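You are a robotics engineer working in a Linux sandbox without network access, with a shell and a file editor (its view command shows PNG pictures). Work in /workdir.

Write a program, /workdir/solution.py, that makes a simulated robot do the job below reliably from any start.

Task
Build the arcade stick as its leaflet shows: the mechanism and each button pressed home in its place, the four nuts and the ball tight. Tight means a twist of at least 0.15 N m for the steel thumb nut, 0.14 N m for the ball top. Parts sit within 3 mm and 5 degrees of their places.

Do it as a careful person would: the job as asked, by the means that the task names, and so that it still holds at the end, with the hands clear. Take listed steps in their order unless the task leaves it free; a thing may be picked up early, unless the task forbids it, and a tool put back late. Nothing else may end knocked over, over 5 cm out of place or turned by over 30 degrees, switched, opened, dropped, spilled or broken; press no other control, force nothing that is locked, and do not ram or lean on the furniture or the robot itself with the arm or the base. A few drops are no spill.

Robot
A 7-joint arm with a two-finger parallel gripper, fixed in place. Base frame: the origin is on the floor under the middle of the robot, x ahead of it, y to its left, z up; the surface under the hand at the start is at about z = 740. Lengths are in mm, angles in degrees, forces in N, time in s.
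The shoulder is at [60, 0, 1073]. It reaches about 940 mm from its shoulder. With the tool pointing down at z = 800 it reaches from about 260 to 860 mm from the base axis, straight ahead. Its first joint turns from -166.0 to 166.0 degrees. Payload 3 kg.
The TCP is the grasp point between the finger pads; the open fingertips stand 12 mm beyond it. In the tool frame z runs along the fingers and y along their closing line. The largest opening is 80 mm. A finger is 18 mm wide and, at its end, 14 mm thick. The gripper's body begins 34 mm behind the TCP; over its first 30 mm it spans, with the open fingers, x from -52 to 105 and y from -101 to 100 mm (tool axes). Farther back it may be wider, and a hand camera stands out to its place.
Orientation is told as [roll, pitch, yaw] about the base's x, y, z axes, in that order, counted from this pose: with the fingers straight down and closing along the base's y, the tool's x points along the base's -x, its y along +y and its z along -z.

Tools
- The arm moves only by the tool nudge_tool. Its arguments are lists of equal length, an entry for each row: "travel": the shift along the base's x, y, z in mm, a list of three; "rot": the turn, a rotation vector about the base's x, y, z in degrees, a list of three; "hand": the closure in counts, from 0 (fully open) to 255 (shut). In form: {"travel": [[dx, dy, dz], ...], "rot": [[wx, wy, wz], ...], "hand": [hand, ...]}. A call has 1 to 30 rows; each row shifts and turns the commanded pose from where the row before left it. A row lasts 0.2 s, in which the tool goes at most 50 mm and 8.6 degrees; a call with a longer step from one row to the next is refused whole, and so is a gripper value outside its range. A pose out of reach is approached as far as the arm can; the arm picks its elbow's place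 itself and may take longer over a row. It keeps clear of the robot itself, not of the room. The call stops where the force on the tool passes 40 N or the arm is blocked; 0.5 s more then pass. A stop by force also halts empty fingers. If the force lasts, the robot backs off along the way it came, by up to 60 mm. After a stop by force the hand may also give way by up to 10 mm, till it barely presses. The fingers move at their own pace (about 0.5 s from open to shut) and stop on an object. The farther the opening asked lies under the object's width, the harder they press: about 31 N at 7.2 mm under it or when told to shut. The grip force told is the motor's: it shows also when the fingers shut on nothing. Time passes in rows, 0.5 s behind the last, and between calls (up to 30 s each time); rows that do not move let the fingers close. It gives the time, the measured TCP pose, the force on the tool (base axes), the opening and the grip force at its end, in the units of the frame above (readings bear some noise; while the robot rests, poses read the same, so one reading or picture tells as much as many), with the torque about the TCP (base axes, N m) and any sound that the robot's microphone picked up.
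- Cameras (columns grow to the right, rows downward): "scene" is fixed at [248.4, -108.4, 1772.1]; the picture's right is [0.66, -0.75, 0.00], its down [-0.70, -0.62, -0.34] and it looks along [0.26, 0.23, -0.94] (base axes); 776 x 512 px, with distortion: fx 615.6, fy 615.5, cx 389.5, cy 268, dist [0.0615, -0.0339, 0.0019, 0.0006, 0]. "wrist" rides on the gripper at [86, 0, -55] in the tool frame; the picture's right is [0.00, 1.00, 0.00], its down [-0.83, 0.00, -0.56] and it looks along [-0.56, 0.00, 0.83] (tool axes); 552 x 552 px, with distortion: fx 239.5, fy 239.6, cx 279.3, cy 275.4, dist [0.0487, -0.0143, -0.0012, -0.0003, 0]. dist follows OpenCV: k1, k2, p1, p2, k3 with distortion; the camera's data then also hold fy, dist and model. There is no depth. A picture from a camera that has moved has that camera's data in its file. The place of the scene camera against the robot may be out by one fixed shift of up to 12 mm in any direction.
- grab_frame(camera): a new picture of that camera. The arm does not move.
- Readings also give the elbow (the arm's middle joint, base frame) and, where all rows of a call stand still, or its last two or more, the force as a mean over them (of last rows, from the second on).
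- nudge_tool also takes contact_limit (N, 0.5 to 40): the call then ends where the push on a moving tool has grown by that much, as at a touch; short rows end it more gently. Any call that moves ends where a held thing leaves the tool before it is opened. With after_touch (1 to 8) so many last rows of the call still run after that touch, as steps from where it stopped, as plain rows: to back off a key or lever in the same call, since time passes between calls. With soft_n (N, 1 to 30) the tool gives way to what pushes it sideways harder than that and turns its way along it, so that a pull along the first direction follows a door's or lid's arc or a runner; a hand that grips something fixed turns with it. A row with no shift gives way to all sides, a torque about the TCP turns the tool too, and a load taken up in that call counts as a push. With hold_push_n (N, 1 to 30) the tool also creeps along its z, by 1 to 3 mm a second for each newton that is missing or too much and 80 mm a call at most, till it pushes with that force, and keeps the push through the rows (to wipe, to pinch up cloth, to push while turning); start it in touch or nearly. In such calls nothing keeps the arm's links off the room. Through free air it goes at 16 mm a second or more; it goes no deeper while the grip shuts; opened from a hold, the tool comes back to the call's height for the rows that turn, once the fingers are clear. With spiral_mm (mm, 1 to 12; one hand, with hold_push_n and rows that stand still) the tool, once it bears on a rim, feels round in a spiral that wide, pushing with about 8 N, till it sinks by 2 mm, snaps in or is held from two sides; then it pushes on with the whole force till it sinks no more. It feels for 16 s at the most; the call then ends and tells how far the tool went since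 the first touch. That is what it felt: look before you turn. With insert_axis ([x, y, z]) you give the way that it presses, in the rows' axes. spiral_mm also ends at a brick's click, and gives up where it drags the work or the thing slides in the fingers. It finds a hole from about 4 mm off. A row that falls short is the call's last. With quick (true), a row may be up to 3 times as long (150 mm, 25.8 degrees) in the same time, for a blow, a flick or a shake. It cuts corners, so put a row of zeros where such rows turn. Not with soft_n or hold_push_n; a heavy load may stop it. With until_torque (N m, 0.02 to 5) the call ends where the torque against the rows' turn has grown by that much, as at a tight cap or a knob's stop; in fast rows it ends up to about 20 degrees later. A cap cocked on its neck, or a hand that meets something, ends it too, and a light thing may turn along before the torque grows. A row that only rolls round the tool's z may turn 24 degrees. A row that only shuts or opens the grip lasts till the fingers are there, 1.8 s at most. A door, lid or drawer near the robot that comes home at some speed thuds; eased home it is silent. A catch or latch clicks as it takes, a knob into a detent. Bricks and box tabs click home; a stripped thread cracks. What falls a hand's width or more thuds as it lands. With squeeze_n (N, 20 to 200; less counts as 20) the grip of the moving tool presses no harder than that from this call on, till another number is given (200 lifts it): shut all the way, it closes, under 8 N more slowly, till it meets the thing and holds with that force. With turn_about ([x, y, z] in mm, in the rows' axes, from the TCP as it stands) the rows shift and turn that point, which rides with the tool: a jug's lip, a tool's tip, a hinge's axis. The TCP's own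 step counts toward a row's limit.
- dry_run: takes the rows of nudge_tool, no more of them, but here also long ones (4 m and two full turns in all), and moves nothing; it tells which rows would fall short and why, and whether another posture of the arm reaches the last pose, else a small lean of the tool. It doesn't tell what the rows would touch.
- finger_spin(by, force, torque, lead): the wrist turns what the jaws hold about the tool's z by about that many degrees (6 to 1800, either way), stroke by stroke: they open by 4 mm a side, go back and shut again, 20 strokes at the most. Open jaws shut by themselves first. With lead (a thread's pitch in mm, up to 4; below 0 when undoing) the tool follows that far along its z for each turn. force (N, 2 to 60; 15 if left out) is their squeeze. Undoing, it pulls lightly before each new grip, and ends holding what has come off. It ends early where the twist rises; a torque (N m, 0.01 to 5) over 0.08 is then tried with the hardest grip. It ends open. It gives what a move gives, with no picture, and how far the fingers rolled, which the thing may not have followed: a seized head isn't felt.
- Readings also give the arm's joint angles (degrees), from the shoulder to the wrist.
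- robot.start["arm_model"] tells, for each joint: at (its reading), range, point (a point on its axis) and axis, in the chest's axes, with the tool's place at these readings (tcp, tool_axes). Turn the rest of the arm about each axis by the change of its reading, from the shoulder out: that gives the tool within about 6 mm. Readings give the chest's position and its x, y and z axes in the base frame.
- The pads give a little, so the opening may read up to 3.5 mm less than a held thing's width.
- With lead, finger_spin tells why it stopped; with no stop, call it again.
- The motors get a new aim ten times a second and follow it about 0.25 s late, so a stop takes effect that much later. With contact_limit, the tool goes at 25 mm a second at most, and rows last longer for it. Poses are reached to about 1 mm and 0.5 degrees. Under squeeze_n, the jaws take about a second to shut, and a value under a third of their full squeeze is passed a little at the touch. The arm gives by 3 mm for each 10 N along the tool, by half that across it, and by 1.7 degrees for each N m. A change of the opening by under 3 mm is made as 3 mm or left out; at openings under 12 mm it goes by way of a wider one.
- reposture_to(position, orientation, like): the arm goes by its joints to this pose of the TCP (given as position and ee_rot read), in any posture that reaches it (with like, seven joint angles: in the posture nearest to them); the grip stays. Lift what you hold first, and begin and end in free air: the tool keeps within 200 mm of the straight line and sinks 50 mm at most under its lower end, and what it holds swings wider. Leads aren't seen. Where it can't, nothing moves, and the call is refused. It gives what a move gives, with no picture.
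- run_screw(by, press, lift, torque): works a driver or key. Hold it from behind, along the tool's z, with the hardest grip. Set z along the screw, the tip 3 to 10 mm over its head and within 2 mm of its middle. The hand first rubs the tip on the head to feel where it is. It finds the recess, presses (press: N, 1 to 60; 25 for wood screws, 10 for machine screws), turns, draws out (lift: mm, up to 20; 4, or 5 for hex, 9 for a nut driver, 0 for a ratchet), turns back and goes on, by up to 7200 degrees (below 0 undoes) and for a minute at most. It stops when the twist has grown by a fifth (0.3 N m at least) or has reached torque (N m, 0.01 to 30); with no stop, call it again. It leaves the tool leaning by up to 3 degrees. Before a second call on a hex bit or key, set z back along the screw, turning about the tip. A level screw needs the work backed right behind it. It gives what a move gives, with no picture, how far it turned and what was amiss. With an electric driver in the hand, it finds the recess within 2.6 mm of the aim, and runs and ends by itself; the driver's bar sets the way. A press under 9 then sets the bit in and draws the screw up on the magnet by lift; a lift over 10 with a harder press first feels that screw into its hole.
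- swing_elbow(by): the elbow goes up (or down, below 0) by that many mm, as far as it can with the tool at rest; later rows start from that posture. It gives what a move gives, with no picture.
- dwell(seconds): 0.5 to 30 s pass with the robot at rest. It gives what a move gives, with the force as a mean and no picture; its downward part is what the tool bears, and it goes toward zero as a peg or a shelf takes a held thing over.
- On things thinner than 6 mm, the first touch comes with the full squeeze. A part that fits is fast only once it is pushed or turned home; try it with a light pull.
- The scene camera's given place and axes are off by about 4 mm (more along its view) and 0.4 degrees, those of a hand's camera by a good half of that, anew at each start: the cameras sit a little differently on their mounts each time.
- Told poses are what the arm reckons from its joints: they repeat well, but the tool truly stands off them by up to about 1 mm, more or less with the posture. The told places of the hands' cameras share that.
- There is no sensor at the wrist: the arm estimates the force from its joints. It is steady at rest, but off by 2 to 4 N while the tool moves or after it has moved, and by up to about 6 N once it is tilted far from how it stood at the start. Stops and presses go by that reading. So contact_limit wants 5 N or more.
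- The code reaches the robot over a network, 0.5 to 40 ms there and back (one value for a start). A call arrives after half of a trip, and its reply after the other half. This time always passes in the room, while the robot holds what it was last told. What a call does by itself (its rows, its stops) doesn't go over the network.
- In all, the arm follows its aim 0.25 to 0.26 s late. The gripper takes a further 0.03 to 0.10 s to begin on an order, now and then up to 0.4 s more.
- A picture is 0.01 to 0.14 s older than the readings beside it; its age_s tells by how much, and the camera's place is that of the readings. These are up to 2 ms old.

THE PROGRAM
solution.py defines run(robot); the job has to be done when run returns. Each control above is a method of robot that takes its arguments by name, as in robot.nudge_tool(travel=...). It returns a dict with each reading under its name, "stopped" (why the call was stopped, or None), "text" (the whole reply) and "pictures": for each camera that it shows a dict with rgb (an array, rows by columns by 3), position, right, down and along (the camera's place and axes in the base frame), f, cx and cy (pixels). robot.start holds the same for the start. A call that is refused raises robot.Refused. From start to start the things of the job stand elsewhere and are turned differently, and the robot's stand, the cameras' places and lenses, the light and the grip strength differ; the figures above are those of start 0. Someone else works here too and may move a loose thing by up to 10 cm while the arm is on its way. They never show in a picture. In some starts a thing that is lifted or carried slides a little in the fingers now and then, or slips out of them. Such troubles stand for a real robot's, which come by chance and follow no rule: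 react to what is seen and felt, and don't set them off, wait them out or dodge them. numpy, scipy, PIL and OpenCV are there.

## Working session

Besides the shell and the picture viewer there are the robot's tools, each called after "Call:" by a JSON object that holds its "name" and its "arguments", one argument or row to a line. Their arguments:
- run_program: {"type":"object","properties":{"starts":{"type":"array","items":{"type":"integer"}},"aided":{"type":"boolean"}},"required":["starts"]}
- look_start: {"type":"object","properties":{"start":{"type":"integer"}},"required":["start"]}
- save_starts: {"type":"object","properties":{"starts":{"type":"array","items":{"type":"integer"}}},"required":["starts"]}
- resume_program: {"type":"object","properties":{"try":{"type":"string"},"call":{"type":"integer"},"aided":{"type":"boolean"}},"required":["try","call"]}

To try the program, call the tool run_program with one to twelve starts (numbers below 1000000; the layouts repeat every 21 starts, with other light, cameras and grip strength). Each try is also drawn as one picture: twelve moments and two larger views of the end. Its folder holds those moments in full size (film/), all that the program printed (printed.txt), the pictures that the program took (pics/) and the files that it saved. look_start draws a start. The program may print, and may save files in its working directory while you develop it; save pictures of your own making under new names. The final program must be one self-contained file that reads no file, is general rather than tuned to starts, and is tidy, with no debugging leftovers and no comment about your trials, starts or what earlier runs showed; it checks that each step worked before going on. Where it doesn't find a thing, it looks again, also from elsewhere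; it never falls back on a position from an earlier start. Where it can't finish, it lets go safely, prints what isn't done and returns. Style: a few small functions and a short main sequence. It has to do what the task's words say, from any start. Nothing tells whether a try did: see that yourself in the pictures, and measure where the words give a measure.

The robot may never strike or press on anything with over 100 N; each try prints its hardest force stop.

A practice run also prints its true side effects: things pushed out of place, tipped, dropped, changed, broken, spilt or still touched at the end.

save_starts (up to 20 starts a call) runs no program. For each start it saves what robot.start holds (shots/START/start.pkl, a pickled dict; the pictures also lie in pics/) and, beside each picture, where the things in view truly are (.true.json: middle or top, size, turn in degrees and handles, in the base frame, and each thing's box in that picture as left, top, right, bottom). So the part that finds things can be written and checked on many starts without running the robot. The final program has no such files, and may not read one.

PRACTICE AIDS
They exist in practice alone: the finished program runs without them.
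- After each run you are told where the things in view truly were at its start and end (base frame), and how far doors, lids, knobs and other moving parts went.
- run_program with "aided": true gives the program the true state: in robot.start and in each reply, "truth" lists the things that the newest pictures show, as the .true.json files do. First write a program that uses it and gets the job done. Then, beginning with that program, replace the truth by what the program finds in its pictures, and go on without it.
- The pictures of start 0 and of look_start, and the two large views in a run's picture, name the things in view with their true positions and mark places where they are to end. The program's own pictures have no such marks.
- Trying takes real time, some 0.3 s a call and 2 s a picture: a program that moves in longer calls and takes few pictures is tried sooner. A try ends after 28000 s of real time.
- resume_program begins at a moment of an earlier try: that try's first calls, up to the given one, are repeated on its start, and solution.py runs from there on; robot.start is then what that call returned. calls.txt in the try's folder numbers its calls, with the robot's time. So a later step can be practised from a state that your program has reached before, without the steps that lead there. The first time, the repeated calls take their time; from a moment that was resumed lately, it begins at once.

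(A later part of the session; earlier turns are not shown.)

```bash
cd /workdir; ls; ls dev dev/src; wc -l dev/src/*
```

```text
__pycache__
dev
pics
runs
shots
solution.py
start0
dev:
base.py
build.sh
data.py
ed.py
exp.py
geo.py
mont.py
rec.py
see.py
slid.py
src
src_v1
src_v2
state.py
t.py
truth.py
tune.py
why.sh

dev/src:
10_arm.py
20_room.py
30_shapes.py
35_parts.py
40_sight.py
50_bench.py
60_finding.py
70_handling.py
80_job.py
99_dev.py
  243 dev/src/10_arm.py
   62 dev/src/20_room.py
  113 dev/src/30_shapes.py
  123 dev/src/35_parts.py
  144 dev/src/40_sight.py
  209 dev/src/50_bench.py
  189 dev/src/60_finding.py
  286 dev/src/70_handling.py
  221 dev/src/80_job.py
   17 dev/src/99_dev.py
 1607 total
```

```bash
cd /workdir; cat dev/src/10_arm.py dev/src/20_room.py dev/src/30_shapes.py dev/src/35_parts.py
```

```text
import re
from collections import Counter, namedtuple
from contextlib import suppress
from dataclasses import dataclass
from itertools import islice, product

import cv2
import numpy as np
from scipy.spatial.transform import Rotation

UP = np.array([0.0, 0.0, 1.0])


class Failed(Exception):
    """A step could not be done."""


class OutOfReach(Failed):
    """The arm fell short of a pose."""


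def turn(vector):
    return Rotation.from_rotvec(vector, degrees=True).as_matrix()


def heading(angle):
    return np.array([np.cos(np.radians(angle)), np.sin(np.radians(angle)), 0.0])


def bearing(vector):
    return np.degrees(np.arctan2(vector[1], vector[0]))


def wrap(angle):
    return (angle + 180.0) % 360.0 - 180.0


def pose_at(point, yaw, pitch=0.0, roll=0.0):
    """A tool pose [x, y, z, roll, pitch, yaw]. The camera trails the heading yaw; pitch > 0 raises it."""
    return np.array([*point, roll, pitch, yaw], float)


def tool_axes(pose):
    return Rotation.from_euler("yxz", pose[[4, 3, 5]], degrees=True).as_matrix() * [-1.0, 1.0, -1.0]


def raised(pose, height):
    return pose + [0, 0, height, 0, 0, 0]


class Place:
    """A frame: its origin and its axes, as columns. A part's origin is the middle of its foot."""

    def __init__(self, point, axes=np.eye(3)):
        self.point, self.axes = np.array(point, float), axes

    def __matmul__(self, other):
        return Place(self.at(other.point), self.axes @ other.axes)

    def at(self, points):
        return self.point + np.asarray(points) @ self.axes.T

    def inverse(self):
        return Place(-self.point @ self.axes, self.axes.T)

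    def moved(self, change, pivot):
        spin = turn(change[3:6])
        return Place(pivot + change[:3] + spin @ (self.point - pivot), spin @ self.axes)

    def tilted_to(self, tilt, pivot):
        """The frame turned about a level line through the pivot till it has this tilt."""
        hinge = heading(bearing(self.axes[:, 2]) + 90)
        return self.moved(np.r_[0, 0, 0, (tilt - self.tilt) * hinge], pivot)

    @property
    def tilt(self):
        return np.degrees(np.arccos(np.clip(self.axes[2, 2], -1, 1)))

    @property
    def yaw(self):
        return bearing(self.axes[:, 0])


def tool_place(pose):
    return Place(pose[:3], tool_axes(pose))


def tool_pose(place):
    pitch, roll, yaw = Rotation.from_matrix(place.axes * [-1.0, 1.0, -1.0]).as_euler("yxz", degrees=True)
    return pose_at(place.point, yaw, pitch, roll)


class Kinematics:
    """Tells whether the arm reaches a pose (base frame) with room left in its joints."""

    def __init__(self, start):
        model, chest = start["arm_model"], np.array(start["chest position"])
        self.zero = np.array(model["at"])
        self.low, self.high = np.array(model["range"]).T
        self.low[3] = 33.0      # with the elbow any straighter, the arm is as good as stretched
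        self.points, self.axes = np.array(model["point"]) + chest, np.array(model["axis"])
        self.tcp, self.tool = np.array(model["tcp"]) + chest, np.array(model["tool_axes"]).T

    def forward(self, joints):
        spin, shift, points, axes = np.eye(3), np.zeros(3), [], []
        steps = turn(self.axes * (joints - self.zero)[:, None])
        for point, axis, step in zip(self.points, self.axes, steps):
            points.append(spin @ point + shift)
            axes.append(spin @ axis)
            spin, shift = spin @ step, shift + spin @ (point - step @ point)
        return spin @ self.tcp + shift, spin @ self.tool, np.array(points), np.array(axes)

    def solve(self, pose):
        """Joint angles, their least distance from a limit, and the wrist's place."""
        side = bearing(pose[:2] - self.points[0, :2])
        joints = np.array([side, 25.0, 0.0, 115.0, 0.0, 40.0, side - pose[5]])
        for share in (0, 0, 0, 0.2, 0.4, 0.6, 0.8, 1, 1, 1, 1, 1, 1, 1):
            tcp, tool, points, axes = self.forward(joints)
            wanted = tool_axes(pose * [1, 1, 1, share, share, 1])
            error = np.r_[pose[:3] - tcp, 300 * Rotation.from_matrix(wanted @ tool.T).as_rotvec()]
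            jacobian = np.vstack([np.cross(axes, tcp - points).T, 300 * axes.T])
            step = np.degrees(jacobian.T @ np.linalg.solve(jacobian @ jacobian.T + 200 * np.eye(6), error))
            joints = joints + step * min(1.0, 30 / (np.abs(step).max() + 1e-9))
            joints[3] = max(joints[3], self.low[3] + (20 if share < 1 else 0))
        room = min((joints - self.low).min(), (self.high - joints).min())
        return joints, (room if np.linalg.norm(error) < 2 else -90.0), points[5]


class Arm:
    """The robot's controls, with all poses in a frame that lies on the table."""

    def __init__(self, robot):
        self.robot, self.kinematics = robot, Kinematics(robot.start)
        self.origin, self.angle = np.array([0.0, 0.0, 740.0]), 0.0
        self.hand, self.clip = 0, None      # the closure asked for, and the last sound of a clip: snap or pop
        self.note(robot.start)

    def note(self, reply):
        self.reply = reply
        self.clip = [self.clip, *re.findall(r"snap|pop", "".join(re.findall(r"heard:.*", reply.get("text", ""))))][-1]
        self.pitch, self.roll, yaw = Rotation.from_euler("xyz", reply["ee_rot"], degrees=True).as_euler("yxz", True)
        rough = bearing(reply["position"]) - reply["joint angles"][6]
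        self.base_yaw = rough + wrap(yaw - rough)
        return reply

    @property
    def frame(self):
        return turn(self.angle * UP)

    @property
    def table(self):
        return Place(self.origin, self.frame)

    @property
    def pose(self):
        point = (np.array(self.reply["position"]) - self.origin) @ self.frame
        return np.r_[point, self.roll, self.pitch, self.base_yaw - self.angle]

    @property
    def width(self):
        return self.reply["width"]

    def is_at(self, pose):
        return np.linalg.norm((self.pose - pose)[:3]) < 2.5 and np.abs(self.pose - pose)[3:].max() < 2

    def in_base(self, pose):
        return np.r_[self.origin + self.frame @ pose[:3], pose[3:5], pose[5] + self.angle]

    def easy_yaw(self, point):
        """The yaw that leaves the last joint in the middle of its range."""
        return bearing(self.origin + self.frame @ point[:3]) - self.angle + 45.0

    def unwound(self, pose):
        middle = self.easy_yaw(pose)
        return np.r_[pose[:5], middle + wrap(pose[5] - middle)]

    def reach(self, pose):
        _, room, wrist = self.kinematics.solve(self.in_base(pose))
        return room, (wrist - self.origin) @ self.frame

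    def rows(self, travel, rot, **options):
        """Runs rows; True where none of them was stopped."""
        travel, rot = np.array(travel) @ self.frame.T, np.array(rot) @ self.frame.T
        for i in range(0, len(travel), 30):
            part = slice(i, i + 30)
            self.note(self.robot.nudge_tool(travel=travel[part].tolist(), rot=rot[part].tolist(),
                                            hand=[self.hand] * len(travel[part]), **options))
            if self.reply["stopped"]:
                return False
        return True

    def move(self, *poses, step=45.0, **options):
        """Straight lines through the poses, easing into and out of each."""
        path = [self.pose]
        for goal in poses:
            start, change = path[-1], goal - path[-1]
            length = max(np.linalg.norm(change[:3]) / step, np.linalg.norm(change[3:]) / 8.0)
            if np.abs(change).max() < 1 and goal is not poses[-1]:
                continue
            count = int(np.ceil(length)) + (2 if length > 1.5 and step > 10 else 0)
            weights = np.ones(max(count, 1))
            if count > np.ceil(length):
                weights[[0, -1]] = 0.35
            path += [start + change * share for share in np.cumsum(weights) / weights.sum()]
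        axes = [tool_axes(pose) for pose in path]
        rot = [Rotation.from_matrix(b @ a.T).as_rotvec(degrees=True) for a, b in zip(axes, axes[1:])]
        return self.rows(np.diff(np.array(path)[:, :3], axis=0), rot, **options)

    def shift(self, vector, step=20.0, **options):
        count = max(1, int(np.ceil(np.linalg.norm(vector) / step)))
        return self.rows([np.array(vector) / count] * count, np.zeros((count, 3)), **options)

    def settle(self, pose, within=0.4):
        """Takes up the last fraction of a millimetre."""
        for _ in range(4):
            error = pose - self.pose
            if np.linalg.norm(error[:2]) < within and abs(error[2]) < 2 * within and np.abs(error[3:]).max() < 0.4:
                return
            self.move(self.pose + (0.8 if np.abs(error).max() < 1.5 else 1.0) * error)

    def drift(self, pose):
        """How far the joints are from the usual posture at this upright pose, and how far the hand would stray on the way."""
        pose, joints = self.in_base(pose), np.array(self.reply["joint angles"])
        usual = self.kinematics.solve(pose)[0]
        tcp, tool, _, _ = self.kinematics.forward((usual + joints) / 2)
        return np.abs(usual - joints).max(), np.linalg.norm(tcp - pose[:3]) + 110 * np.hypot(*tool[:2, 2])

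    def swivel(self, pose):
        """Turns the upright tool on the spot, and goes back to the usual posture as it does."""
        pose = self.in_base(pose)
        joints, room, _ = self.kinematics.solve(pose)
        if room > 0:
            with suppress(self.robot.Refused):
                self.note(self.robot.reposture_to(position=pose[:3].tolist(), orientation=[0.0, 0.0, wrap(pose[5])],
                                                  like=joints.tolist()))

    def open(self, width, **options):
        self.hand = int(round(255 * (1 - min(width, 80.0) / 80.0)))
        self.shift([0, 0, 0], **options)

    def shut(self, squeeze=200):
        self.open(0.0, squeeze_n=squeeze)
        return self.width


# Heights above the table and places in the kit's frame: origin under the middle of the case,
# x along the case to the right, y towards the leaflet.
MAT, FLOOR, RIM, TOP = 10.7, 19.5, 63.0, 67.0
FRONT = -230.0      # the table's edge
STUDS = [(-116, -71), (116, -71), (116, 71), (-116, 71)]
STICK = (-70, -4)
BUTTON_HOLES = [("green", 6, -30), ("red", 44, -22), ("yellow", 82, -26), ("red", 6, 10), ("yellow", 44, 18),
                ("blue", 82, 14), ("white", 0, 58), ("white", 38, 58)]


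def box_points(low, high, gap=9.0):
    grids = [np.linspace(a, b, max(2, int(np.ceil((b - a) / gap)) + 1)) for a, b in zip(low, high)]
    points = np.stack(np.meshgrid(*grids), -1).reshape(-1, 3)
    return points[((points == low) | (points == high)).any(1)]


HAND = np.vstack([
    box_points((-20, -102, -60), (20, 102, -34), 13), box_points((-22, -102, -100), (22, 102, -70), 22),
    box_points((-52, -46, -90), (-31, 46, -55), 16), box_points((-48, -48, -200), (48, 48, -105), 24),
    box_points((-13, -13, -26), (13, 13, 0), 13) @ turn([0, 34, 0]) + [87, 0, -56]])


def finger_points(width):
    one = np.vstack([box_points((-9, 0, -8), (9, 14, 12), 7), box_points((-10, 8, -22), (10, 22, -8), 10),
                     box_points((-10, 10, -34), (10, 27, -22), 10)]) + [0, width / 2, 0]
    return np.vstack([one, one * [1, -1, 1]])


def block(x, y, half_x, half_y, top, angle=0.0, radius=0.0, lean=0.0):
    """An obstacle that stands on the table: a rectangle grown by a radius. It may lean towards y, by so much of its height."""
    return np.array([x, y, half_x, half_y, top, angle, radius, lean], float)


def post(x, y, radius, top):
    return block(x, y, 0, 0, top, radius=radius)


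GROUND = [block(0, 0, 3000, 3000, 0), block(-2.5, -35, 433, 165, MAT), block(293, 27, 118, 54, 21),
          block(0, 0, 130, 85, FLOOR)]
STRAYS = block(0, 0, 3000, 3000, 55)     # as high as a loose part that someone may have moved anywhere
FIXTURES = [*[block(0, y, 130, 5, RIM) for y in (-80.5, 80.5)], *[block(x, 0, 5, 85, RIM) for x in (-125.5, 125.5)],
            *[block(x, y, 13, 13, RIM) for x, y in STUDS], *[post(x, y, 3, 74) for x, y in STUDS],
            post(-70, -40, 3, 30), post(-70, 32, 3, 30), post(14, 0, 6, 33), post(82, 0, 6, 33),
            post(200, -115, 4, 26), post(270, -115, 9, 23), post(270, -115, 5, 32), post(345, -115, 3, 19),
            block(-203, 32, 12, 80, 35), block(-393, 32, 12, 80, 35), block(-335, -140, 30, 20, 23)]


def beside(points, blocks):
    """For each block and point: how far the point is outside the block's ground plan."""
    x, y, half_x, half_y, _, angle, radius, lean = np.array(blocks).T[:, :, None]
    dx, dy = points[:, 0] - x, points[:, 1] - y - lean * points[:, 2]
    c, s = np.cos(np.radians(angle)), np.sin(np.radians(angle))
    u, v = np.abs(c * dx + s * dy) - half_x, np.abs(c * dy - s * dx) - half_y
    return np.hypot(np.maximum(u, 0), np.maximum(v, 0)) + np.minimum(np.maximum(u, v), 0) - radius


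def gaps(points, blocks):
    """Each point's distance from the nearest obstacle."""
    aside, above = beside(points, blocks), points[:, 2] - np.array(blocks)[:, 4:5]
    return (np.hypot(np.maximum(aside, 0), np.maximum(above, 0)) + np.minimum(np.maximum(aside, above), 0)).min(0)


# Ranges of hue, saturation and brightness, measured against the picture's white.
COLOURS = {
    "red": (-16, 16, 0.62, 2, 0.10, 9), "yellow": (40, 66, 0.58, 2, 0.30, 9), "green": (100, 170, 0.42, 2, 0.10, 9),
    "blue": (215, 250, 0.66, 2, 0.12, 9), "white": (-400, 400, -1, 0.24, 0.55, 9), "black": (-400, 400, -1, 0.52, -1, 0.44),
    "steel": (-400, 400, -1, 0.30, 0.33, 9), "dark": (-400, 400, -1, 0.40, -1, 0.62), "mat": (188, 216, 0.28, 0.72, 0.25, 9),
    "pink": (-35, 2, 0.22, 0.62, 0.40, 9), "wood": (24, 50, 0.28, 0.85, 0.25, 9)}
SHADES = list(COLOURS)


def unit(vectors):
    return vectors / (np.linalg.norm(vectors, axis=-1, keepdims=True) + 1e-12)


def table(*columns):
    return np.hstack([np.broadcast_to(column, (len(columns[0]), np.shape(column)[-1])) for column in columns])


def stations(start, end, gap):
    count = max(1, int(round(np.linalg.norm(np.subtract(end, start)) / gap)))
    return start + (np.arange(count)[:, None] + 0.5) / count * np.subtract(end, start)


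class Shape:
    """A part's looks in its own frame. Rows of faces: point, normal, area, colour. Rows of edges: point,
    direction, the normals on both sides, and 1 where the edge shows even within the outline."""

    def __init__(self, faces=(), edges=(), solids=()):
        self.faces = np.vstack([np.zeros((0, 8)), *faces])
        self.edges = np.vstack([np.zeros((0, 13)), *edges])
        self.solids = list(solids)

    def __add__(self, other):
        return Shape([self.faces, other.faces], [self.edges, other.edges], self.solids + other.solids)

    def above(self, height):
        return Shape([self.faces[self.faces[:, 2] >= height]], [self.edges[self.edges[:, 2] >= height]], self.solids)

    def in_sight(self, points, eye):
        way = points[:, None] + np.arange(0, 60, 1.9)[:, None] * unit(eye - points)[:, None]
        return ~np.any([solid(way).any(1) for solid in self.solids] + [np.zeros(len(points))], axis=0)

    def faces_from(self, eye, count):
        facing = (unit(eye - self.faces[:, :3]) * self.faces[:, 3:6]).sum(1)
        share = np.cumsum(np.maximum(facing - 0.15, 0) * self.faces[:, 6])
        faces = self.faces[np.searchsorted(share, stations([0], share[-1:], share[-1] / count + 1e-9)[:, 0])]
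        return faces[self.in_sight(faces[:, :3] + 0.5 * faces[:, 3:6], eye)]

    def edges_from(self, eye, count):
        sight = eye - self.edges[:, :3]
        one, other = (sight * self.edges[:, 6:9]).sum(1) > 0, (sight * self.edges[:, 9:12]).sum(1) > 0
        edges = self.edges[(one != other) | (one & (self.edges[:, 12] > 0))]
        edges = edges[np.linspace(0, len(edges) - 1, min(count, len(edges))).astype(int)]
        return edges[self.in_sight(edges[:, :3] + 0.7 * unit(edges[:, 6:9] + edges[:, 9:12]), eye)]


def lathe(*profile):
    """A round solid. The profile runs from the foot outwards and up: (radius, height, colour from there on)."""
    corners, faces, edges = np.array([corner[:2] for corner in profile], float), [], []
    steps = unit(np.diff(corners, axis=0))
    normals = steps[:, ::-1] * [1, -1]

    def swept(pair, count, offset=0.0):
        angles = np.radians((np.arange(count) + offset) * 360 / count)
        return np.c_[pair[0] * np.cos(angles), pair[0] * np.sin(angles), np.full(count, pair[1])]

    for i, (radius, _, colour) in enumerate(profile[:-1]):
        before, count = profile[i - 1][2] if i else None, int(radius * 3) + 12
        if radius and (colour or before):
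            edges.append(table(swept(corners[i], count), np.cross(UP, swept((1, 0), count)),
                               swept(normals[i - 1], count), swept(normals[i], count), [colour != before]))
        for spot in stations(corners[i], corners[i + 1], 2.0) if colour else []:
            faces.append(table(swept(spot, 47), swept(normals[i], 47), [spot[0] * 0.27, SHADES.index(colour)]))
            edges.append(table(swept(spot, 47), swept(steps[i], 47), swept(normals[i], 47, -0.5),
                               swept(normals[i], 47, 0.5), [0]))
    section = cv2.fillPoly(np.zeros((512, 128), np.uint8), [np.int32(corners * 4 + [0, 4])], 1)
    return Shape(faces, edges, [lambda p: section[np.clip(p[..., 2] * 4 + 4, 0, 511).astype(int),
                                                  np.minimum(np.hypot(p[..., 0], p[..., 1]) * 4, 127).astype(int)]])


def slab(half_x, half_y, bottom, top, colour=None, x=0.0, y=0.0, gap=2.5):
    """A box whose outline shows, and its faces where they have a colour."""
    middle, half = np.array([x, y, (top + bottom) / 2]), np.array([half_x, half_y, (top - bottom) / 2])
    faces, edges = [], []
    for a, b, c in (np.roll(np.eye(3), i, 0) for i in range(3)):
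        for u, v in ((b, c), (-b, c), (b, -c), (-b, -c)):
            corner = middle + half * (u + v)
            edges.append(table(stations(corner - 0.92 * half * a, corner + 0.92 * half * a, gap), a, u, v, [0]))
        grid = (stations(-half * b, half * b, gap)[:, None] + stations(-half * c, half * c, gap)).reshape(-1, 3)
        for side in (a, -a) if colour else ():
            faces.append(table(middle + grid + half * side, side, [gap ** 2, SHADES.index(colour)]))
    return Shape(faces, edges, [lambda p: (np.abs(p - middle) < half).all(-1)])


def drawn(corners, height, colour=None, gap=2.5, closed=True):
    """A line that shows on a level face, with the colour that it encloses."""
    corners = np.c_[corners, np.full(len(corners), height)]
    sides = list(zip(corners, np.roll(corners, -1, 0)))[:None if closed else -1]
    middle = corners.mean(0)
    faces = [table(middle + 0.5 * (corners - middle), UP, [30.0, SHADES.index(colour)])] if colour else []
    return Shape(faces, [table(stations(a, b, gap), unit(b - a), UP, UP, [1]) for a, b in sides])


def ring(x, y, radius, height):
    corners = [heading(angle)[:2] for angle in np.linspace(0, 360, int(radius * 2) + 10, endpoint=False)]
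    return drawn([x, y] + 1.01 * radius * np.array(corners), height, gap=9.0)


def patch(x, y, half_x, half_y, height, colour, gap):
    """A level face of one colour."""
    grid = stations([-half_x, 0, 0], [half_x, 0, 0], gap)[:, None] + stations([0, -half_y, 0], [0, half_y, 0], gap)
    return Shape([table(grid.reshape(-1, 3) + [x, y, height], UP, [10.0, SHADES.index(colour)])])


def button_shape(colour, body, flange):
    switch = lathe((0, 6, "black"), (3.5, 6, None), (0, 8.5, None)).faces
    switch[:, 6] *= 8       # it alone tells the underside from the top, so it counts for more than its size
    return Shape([switch]) + lathe(
        (0, 8.5, None), (body - 1.3, 8.5, colour), (body, 10.5, colour), (body, 25.5, colour), (flange, 25.5, colour),
        (flange, 28.9, colour), (flange - 1.1, 30, colour), (body - 2.1, 30, colour), (body - 2.1, 34, colour), (0, 34, None))


def ball_shape():
    arc = [(17.5 * np.sin(a), 15.5 - 17.5 * np.cos(a), "red") for a in np.radians(np.linspace(27.7, 180, 18))]
    return lathe((0, 0, "red"), *arc)


def artwork_shape():
    """The panel's outline and arrows: what still shows of it when it is fitted out."""
    shape = slab(136, 93, 0, 4, "dark", gap=7.0)
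    for angle in range(0, 360, 45):
        arrow = np.array([(29.2, -5.4, 0), (41.1, 0, 0), (29.2, 5.4, 0)]) @ turn(angle * UP).T
        shape += drawn(arrow[:, :2] + STICK, 4, "white", gap=4.0)
    return shape


def panel_shape():
    holes = [(*STICK, 11), *[(x, y, 3.75) for x, y in STUDS],
             *[(x, y, 12.3 if colour == "white" else 15.3) for colour, x, y in BUTTON_HOLES]]
    return sum((ring(x, y, radius, 4) for x, y, radius in holes), artwork_shape())


def case_shape():
    shape = patch(0, 0, 60, 30, FLOOR, "dark", 15)
    for side in (1, -1):
        shape += patch(0, side * 80.5, 125, 1, RIM, "wood", 5) + patch(side * 125.5, 0, 1, 80, RIM, "wood", 5)
        for x, y in ((126, 85.2), (98, 75.7)):
            shape += drawn([(-x, side * y), (x, side * y)], RIM, gap=5.0, closed=False)
        for x, y in ((130.2, 81), (120.7, 53)):
            shape += drawn([(side * x, -y), (side * x, y)], RIM, gap=5.0, closed=False)
    return shape


KIT = (patch(0, -150, 420, 40, MAT, "mat", 25) + patch(290, 105, 130, 20, MAT, "mat", 25)
       + patch(293, 27, 112, 49, 21, "pink", 15) + patch(-298, 32, 125, 85, 39, "dark", 30)
       + patch(0, -80, 125, 1, RIM, "wood", 12) + patch(0, 80, 125, 1, RIM, "wood", 12))
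CASE, ARTWORK = case_shape(), artwork_shape()
LEAFLET = (drawn([(-210, 90), (-210, 0), (210, 0), (210, 90)], 0, gap=8.0, closed=False)
           + drawn([(76, 11), (175, 11), (175, 79), (76, 79)], 0) + patch(125, 20, 42, 5, 0, "dark", 8)
           + patch(100, 68, 16, 5, 0, "dark", 8) + patch(-25, 70, 12, 4, 0, "dark", 8)
           + patch(62, 45, 6, 30, 0, "white", 12) + patch(187, 45, 6, 30, 0, "white", 12))
STUD = lathe((0, 0, None), (3, 0, "steel"), (3, 6.5, "steel"), (0, 6.5, None))


def attitudes(tilt, step, spin=0.0, sweep=360):
    """The axes of a part at this tilt, all the way round."""
    return [turn(angle * UP) @ turn([0, tilt, 0]) @ turn(spin * UP) for angle in range(0, sweep, step)]


@dataclass(eq=False)
class Part:
    name: str
    colour: str
    shape: Shape
    grip: tuple             # where the TCP takes it from above
    width: float            # what the fingers hold there
    lying: float = 90.0     # its tilt when it lies on its side
    waist: float = None     # the height on its axis at which it is taken when it doesn't stand
    perch: float = None     # the height of the stand on which it comes
    yaws: tuple = None      # the tool's yaws that suit it; any, for a round part
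    rests: list = None      # the attitudes in which it can lie
    reversible: bool = False
    spare: float = 12.0     # how much wider the fingers open
    squeeze: float = 200.0
    sure: float = 0.66      # the match from which a close look counts as having found it

    def __post_init__(self):
        self.body = np.vstack([self.shape.edges[::len(self.shape.edges) // 150 + 1, :3], [0, 0, 0]])
        self.height, self.radius = self.body[:, 2].max(), np.hypot(*self.body[:, :2].T).max()
        faces = self.shape.faces[self.shape.faces[:, 7] == SHADES.index(self.colour)]
        self.middle = np.average(faces[:, :3], axis=0, weights=faces[:, 6]) * UP
        if self.rests is None:
            self.rests = [np.eye(3)] + (attitudes(90, 15, sweep=180) if self.reversible else
                                        [turn([180, 0, 0])] + attitudes(self.lying, 20))

    def resting(self, axes, point, height):
        foot = point - axes @ self.middle
        return Place([*foot[:2], height - (self.body @ axes[2]).min()], axes)

    def blocks(self, place):
        """The obstacles that it makes: its upper part, and all of it up to there."""
        points = place.at(self.body)
        top, result = points[:, 2].max(), []
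        split = top - (0.35 if self.yaws and place.tilt > 60 else 0.5) * np.ptp(points[:, 2])
        for layer, height in ((points[points[:, 2] >= split], top), (points, split)):
            (x, y), sides, angle = cv2.minAreaRect(np.float32(layer[:, :2]))
            radius = min(sides) / 2 * (0.1 if self.yaws else max(0.3, abs(place.axes[2, 2])))
            result.append(block(x, y, sides[0] / 2 - radius, sides[1] / 2 - radius, height, angle, radius))
        return result


MECHANISM = Part(
    "joystick mechanism", "black",
    slab(45, 25.7, 0, 2.4) + slab(24.5, 24.3, 2.4, 30, "black") + ring(36, 0, 2.8, 2.4) + ring(-36, 0, 2.8, 2.4)
    + lathe((0, 30, None), (14.5, 30, "steel"), (14.5, 35, "steel"), (4.5, 35, "steel"), (4.5, 77, None),
            (3, 77, "steel"), (3, 84, None), (0, 84, None)),
    (0, 0, 62), 9, lying=95, waist=57, yaws=(0, 90, 180, 270), spare=20,
    rests=attitudes(0, 10, sweep=180) + attitudes(95, 10, spin=90) + attitudes(116, 15))
BOARD = Part(
    "encoder board", "green",
    slab(42, 23, 0, 1.6, "green") + slab(7.3, 8, 1.6, 13, "steel") + ring(34, 0, 2.6, 1.6) + ring(-34, 0, 2.6, 1.6)
    + slab(31, 2.3, 1.6, 7.5, "steel", y=19) + slab(31, 2.3, 1.6, 7.5, "steel", y=-19),
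    (0, 0, 16.5), 16, perch=23, yaws=(90, 270), rests=attitudes(0, 6, sweep=180))
PANEL = Part("control panel", "dark", panel_shape(), (6, -67.7, 6), 50.6, perch=35, yaws=(180,), spare=11, rests=attitudes(0, 3))
NUT = Part("thumb nut", "steel", lathe((3, 0, None), (10, 0, None), (10, 11, "steel"), (3, 11, None), (3, 0, None)),
           (0, 0, 15), 20, waist=5.5, reversible=True, squeeze=20, sure=0.84)
BUTTONS = {colour: Part(colour + " button", colour, button_shape(colour, body, flange), (0, 0, 34), 2 * flange,
                        lying=84, waist=25, perch=13)
           for colours, body, flange in ((("red", "yellow", "green", "blue"), 14.5, 16.4), (["white"], 11.5, 13.8))
           for colour in colours}
SLEEVE = Part("shaft sleeve", "black", lathe((0, 0, "black"), (6.5, 0, "black"), (6.5, 40, "black"), (0, 40, None)),
              (0, 0, 38), 13, waist=30, reversible=True, sure=0.78)
WASHER = Part("dust washer", "white", lathe((7, 0, "white"), (19, 0, None), (19, 2, "white"), (7, 2, None), (7, 0, None)),
              (0, 0, 9), 38, perch=23, rests=[np.eye(3)], reversible=True)
BALL = Part("ball top", "red", ball_shape(), (0, 0, 18.5), 35, waist=15.5, rests=[np.eye(3)])
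```

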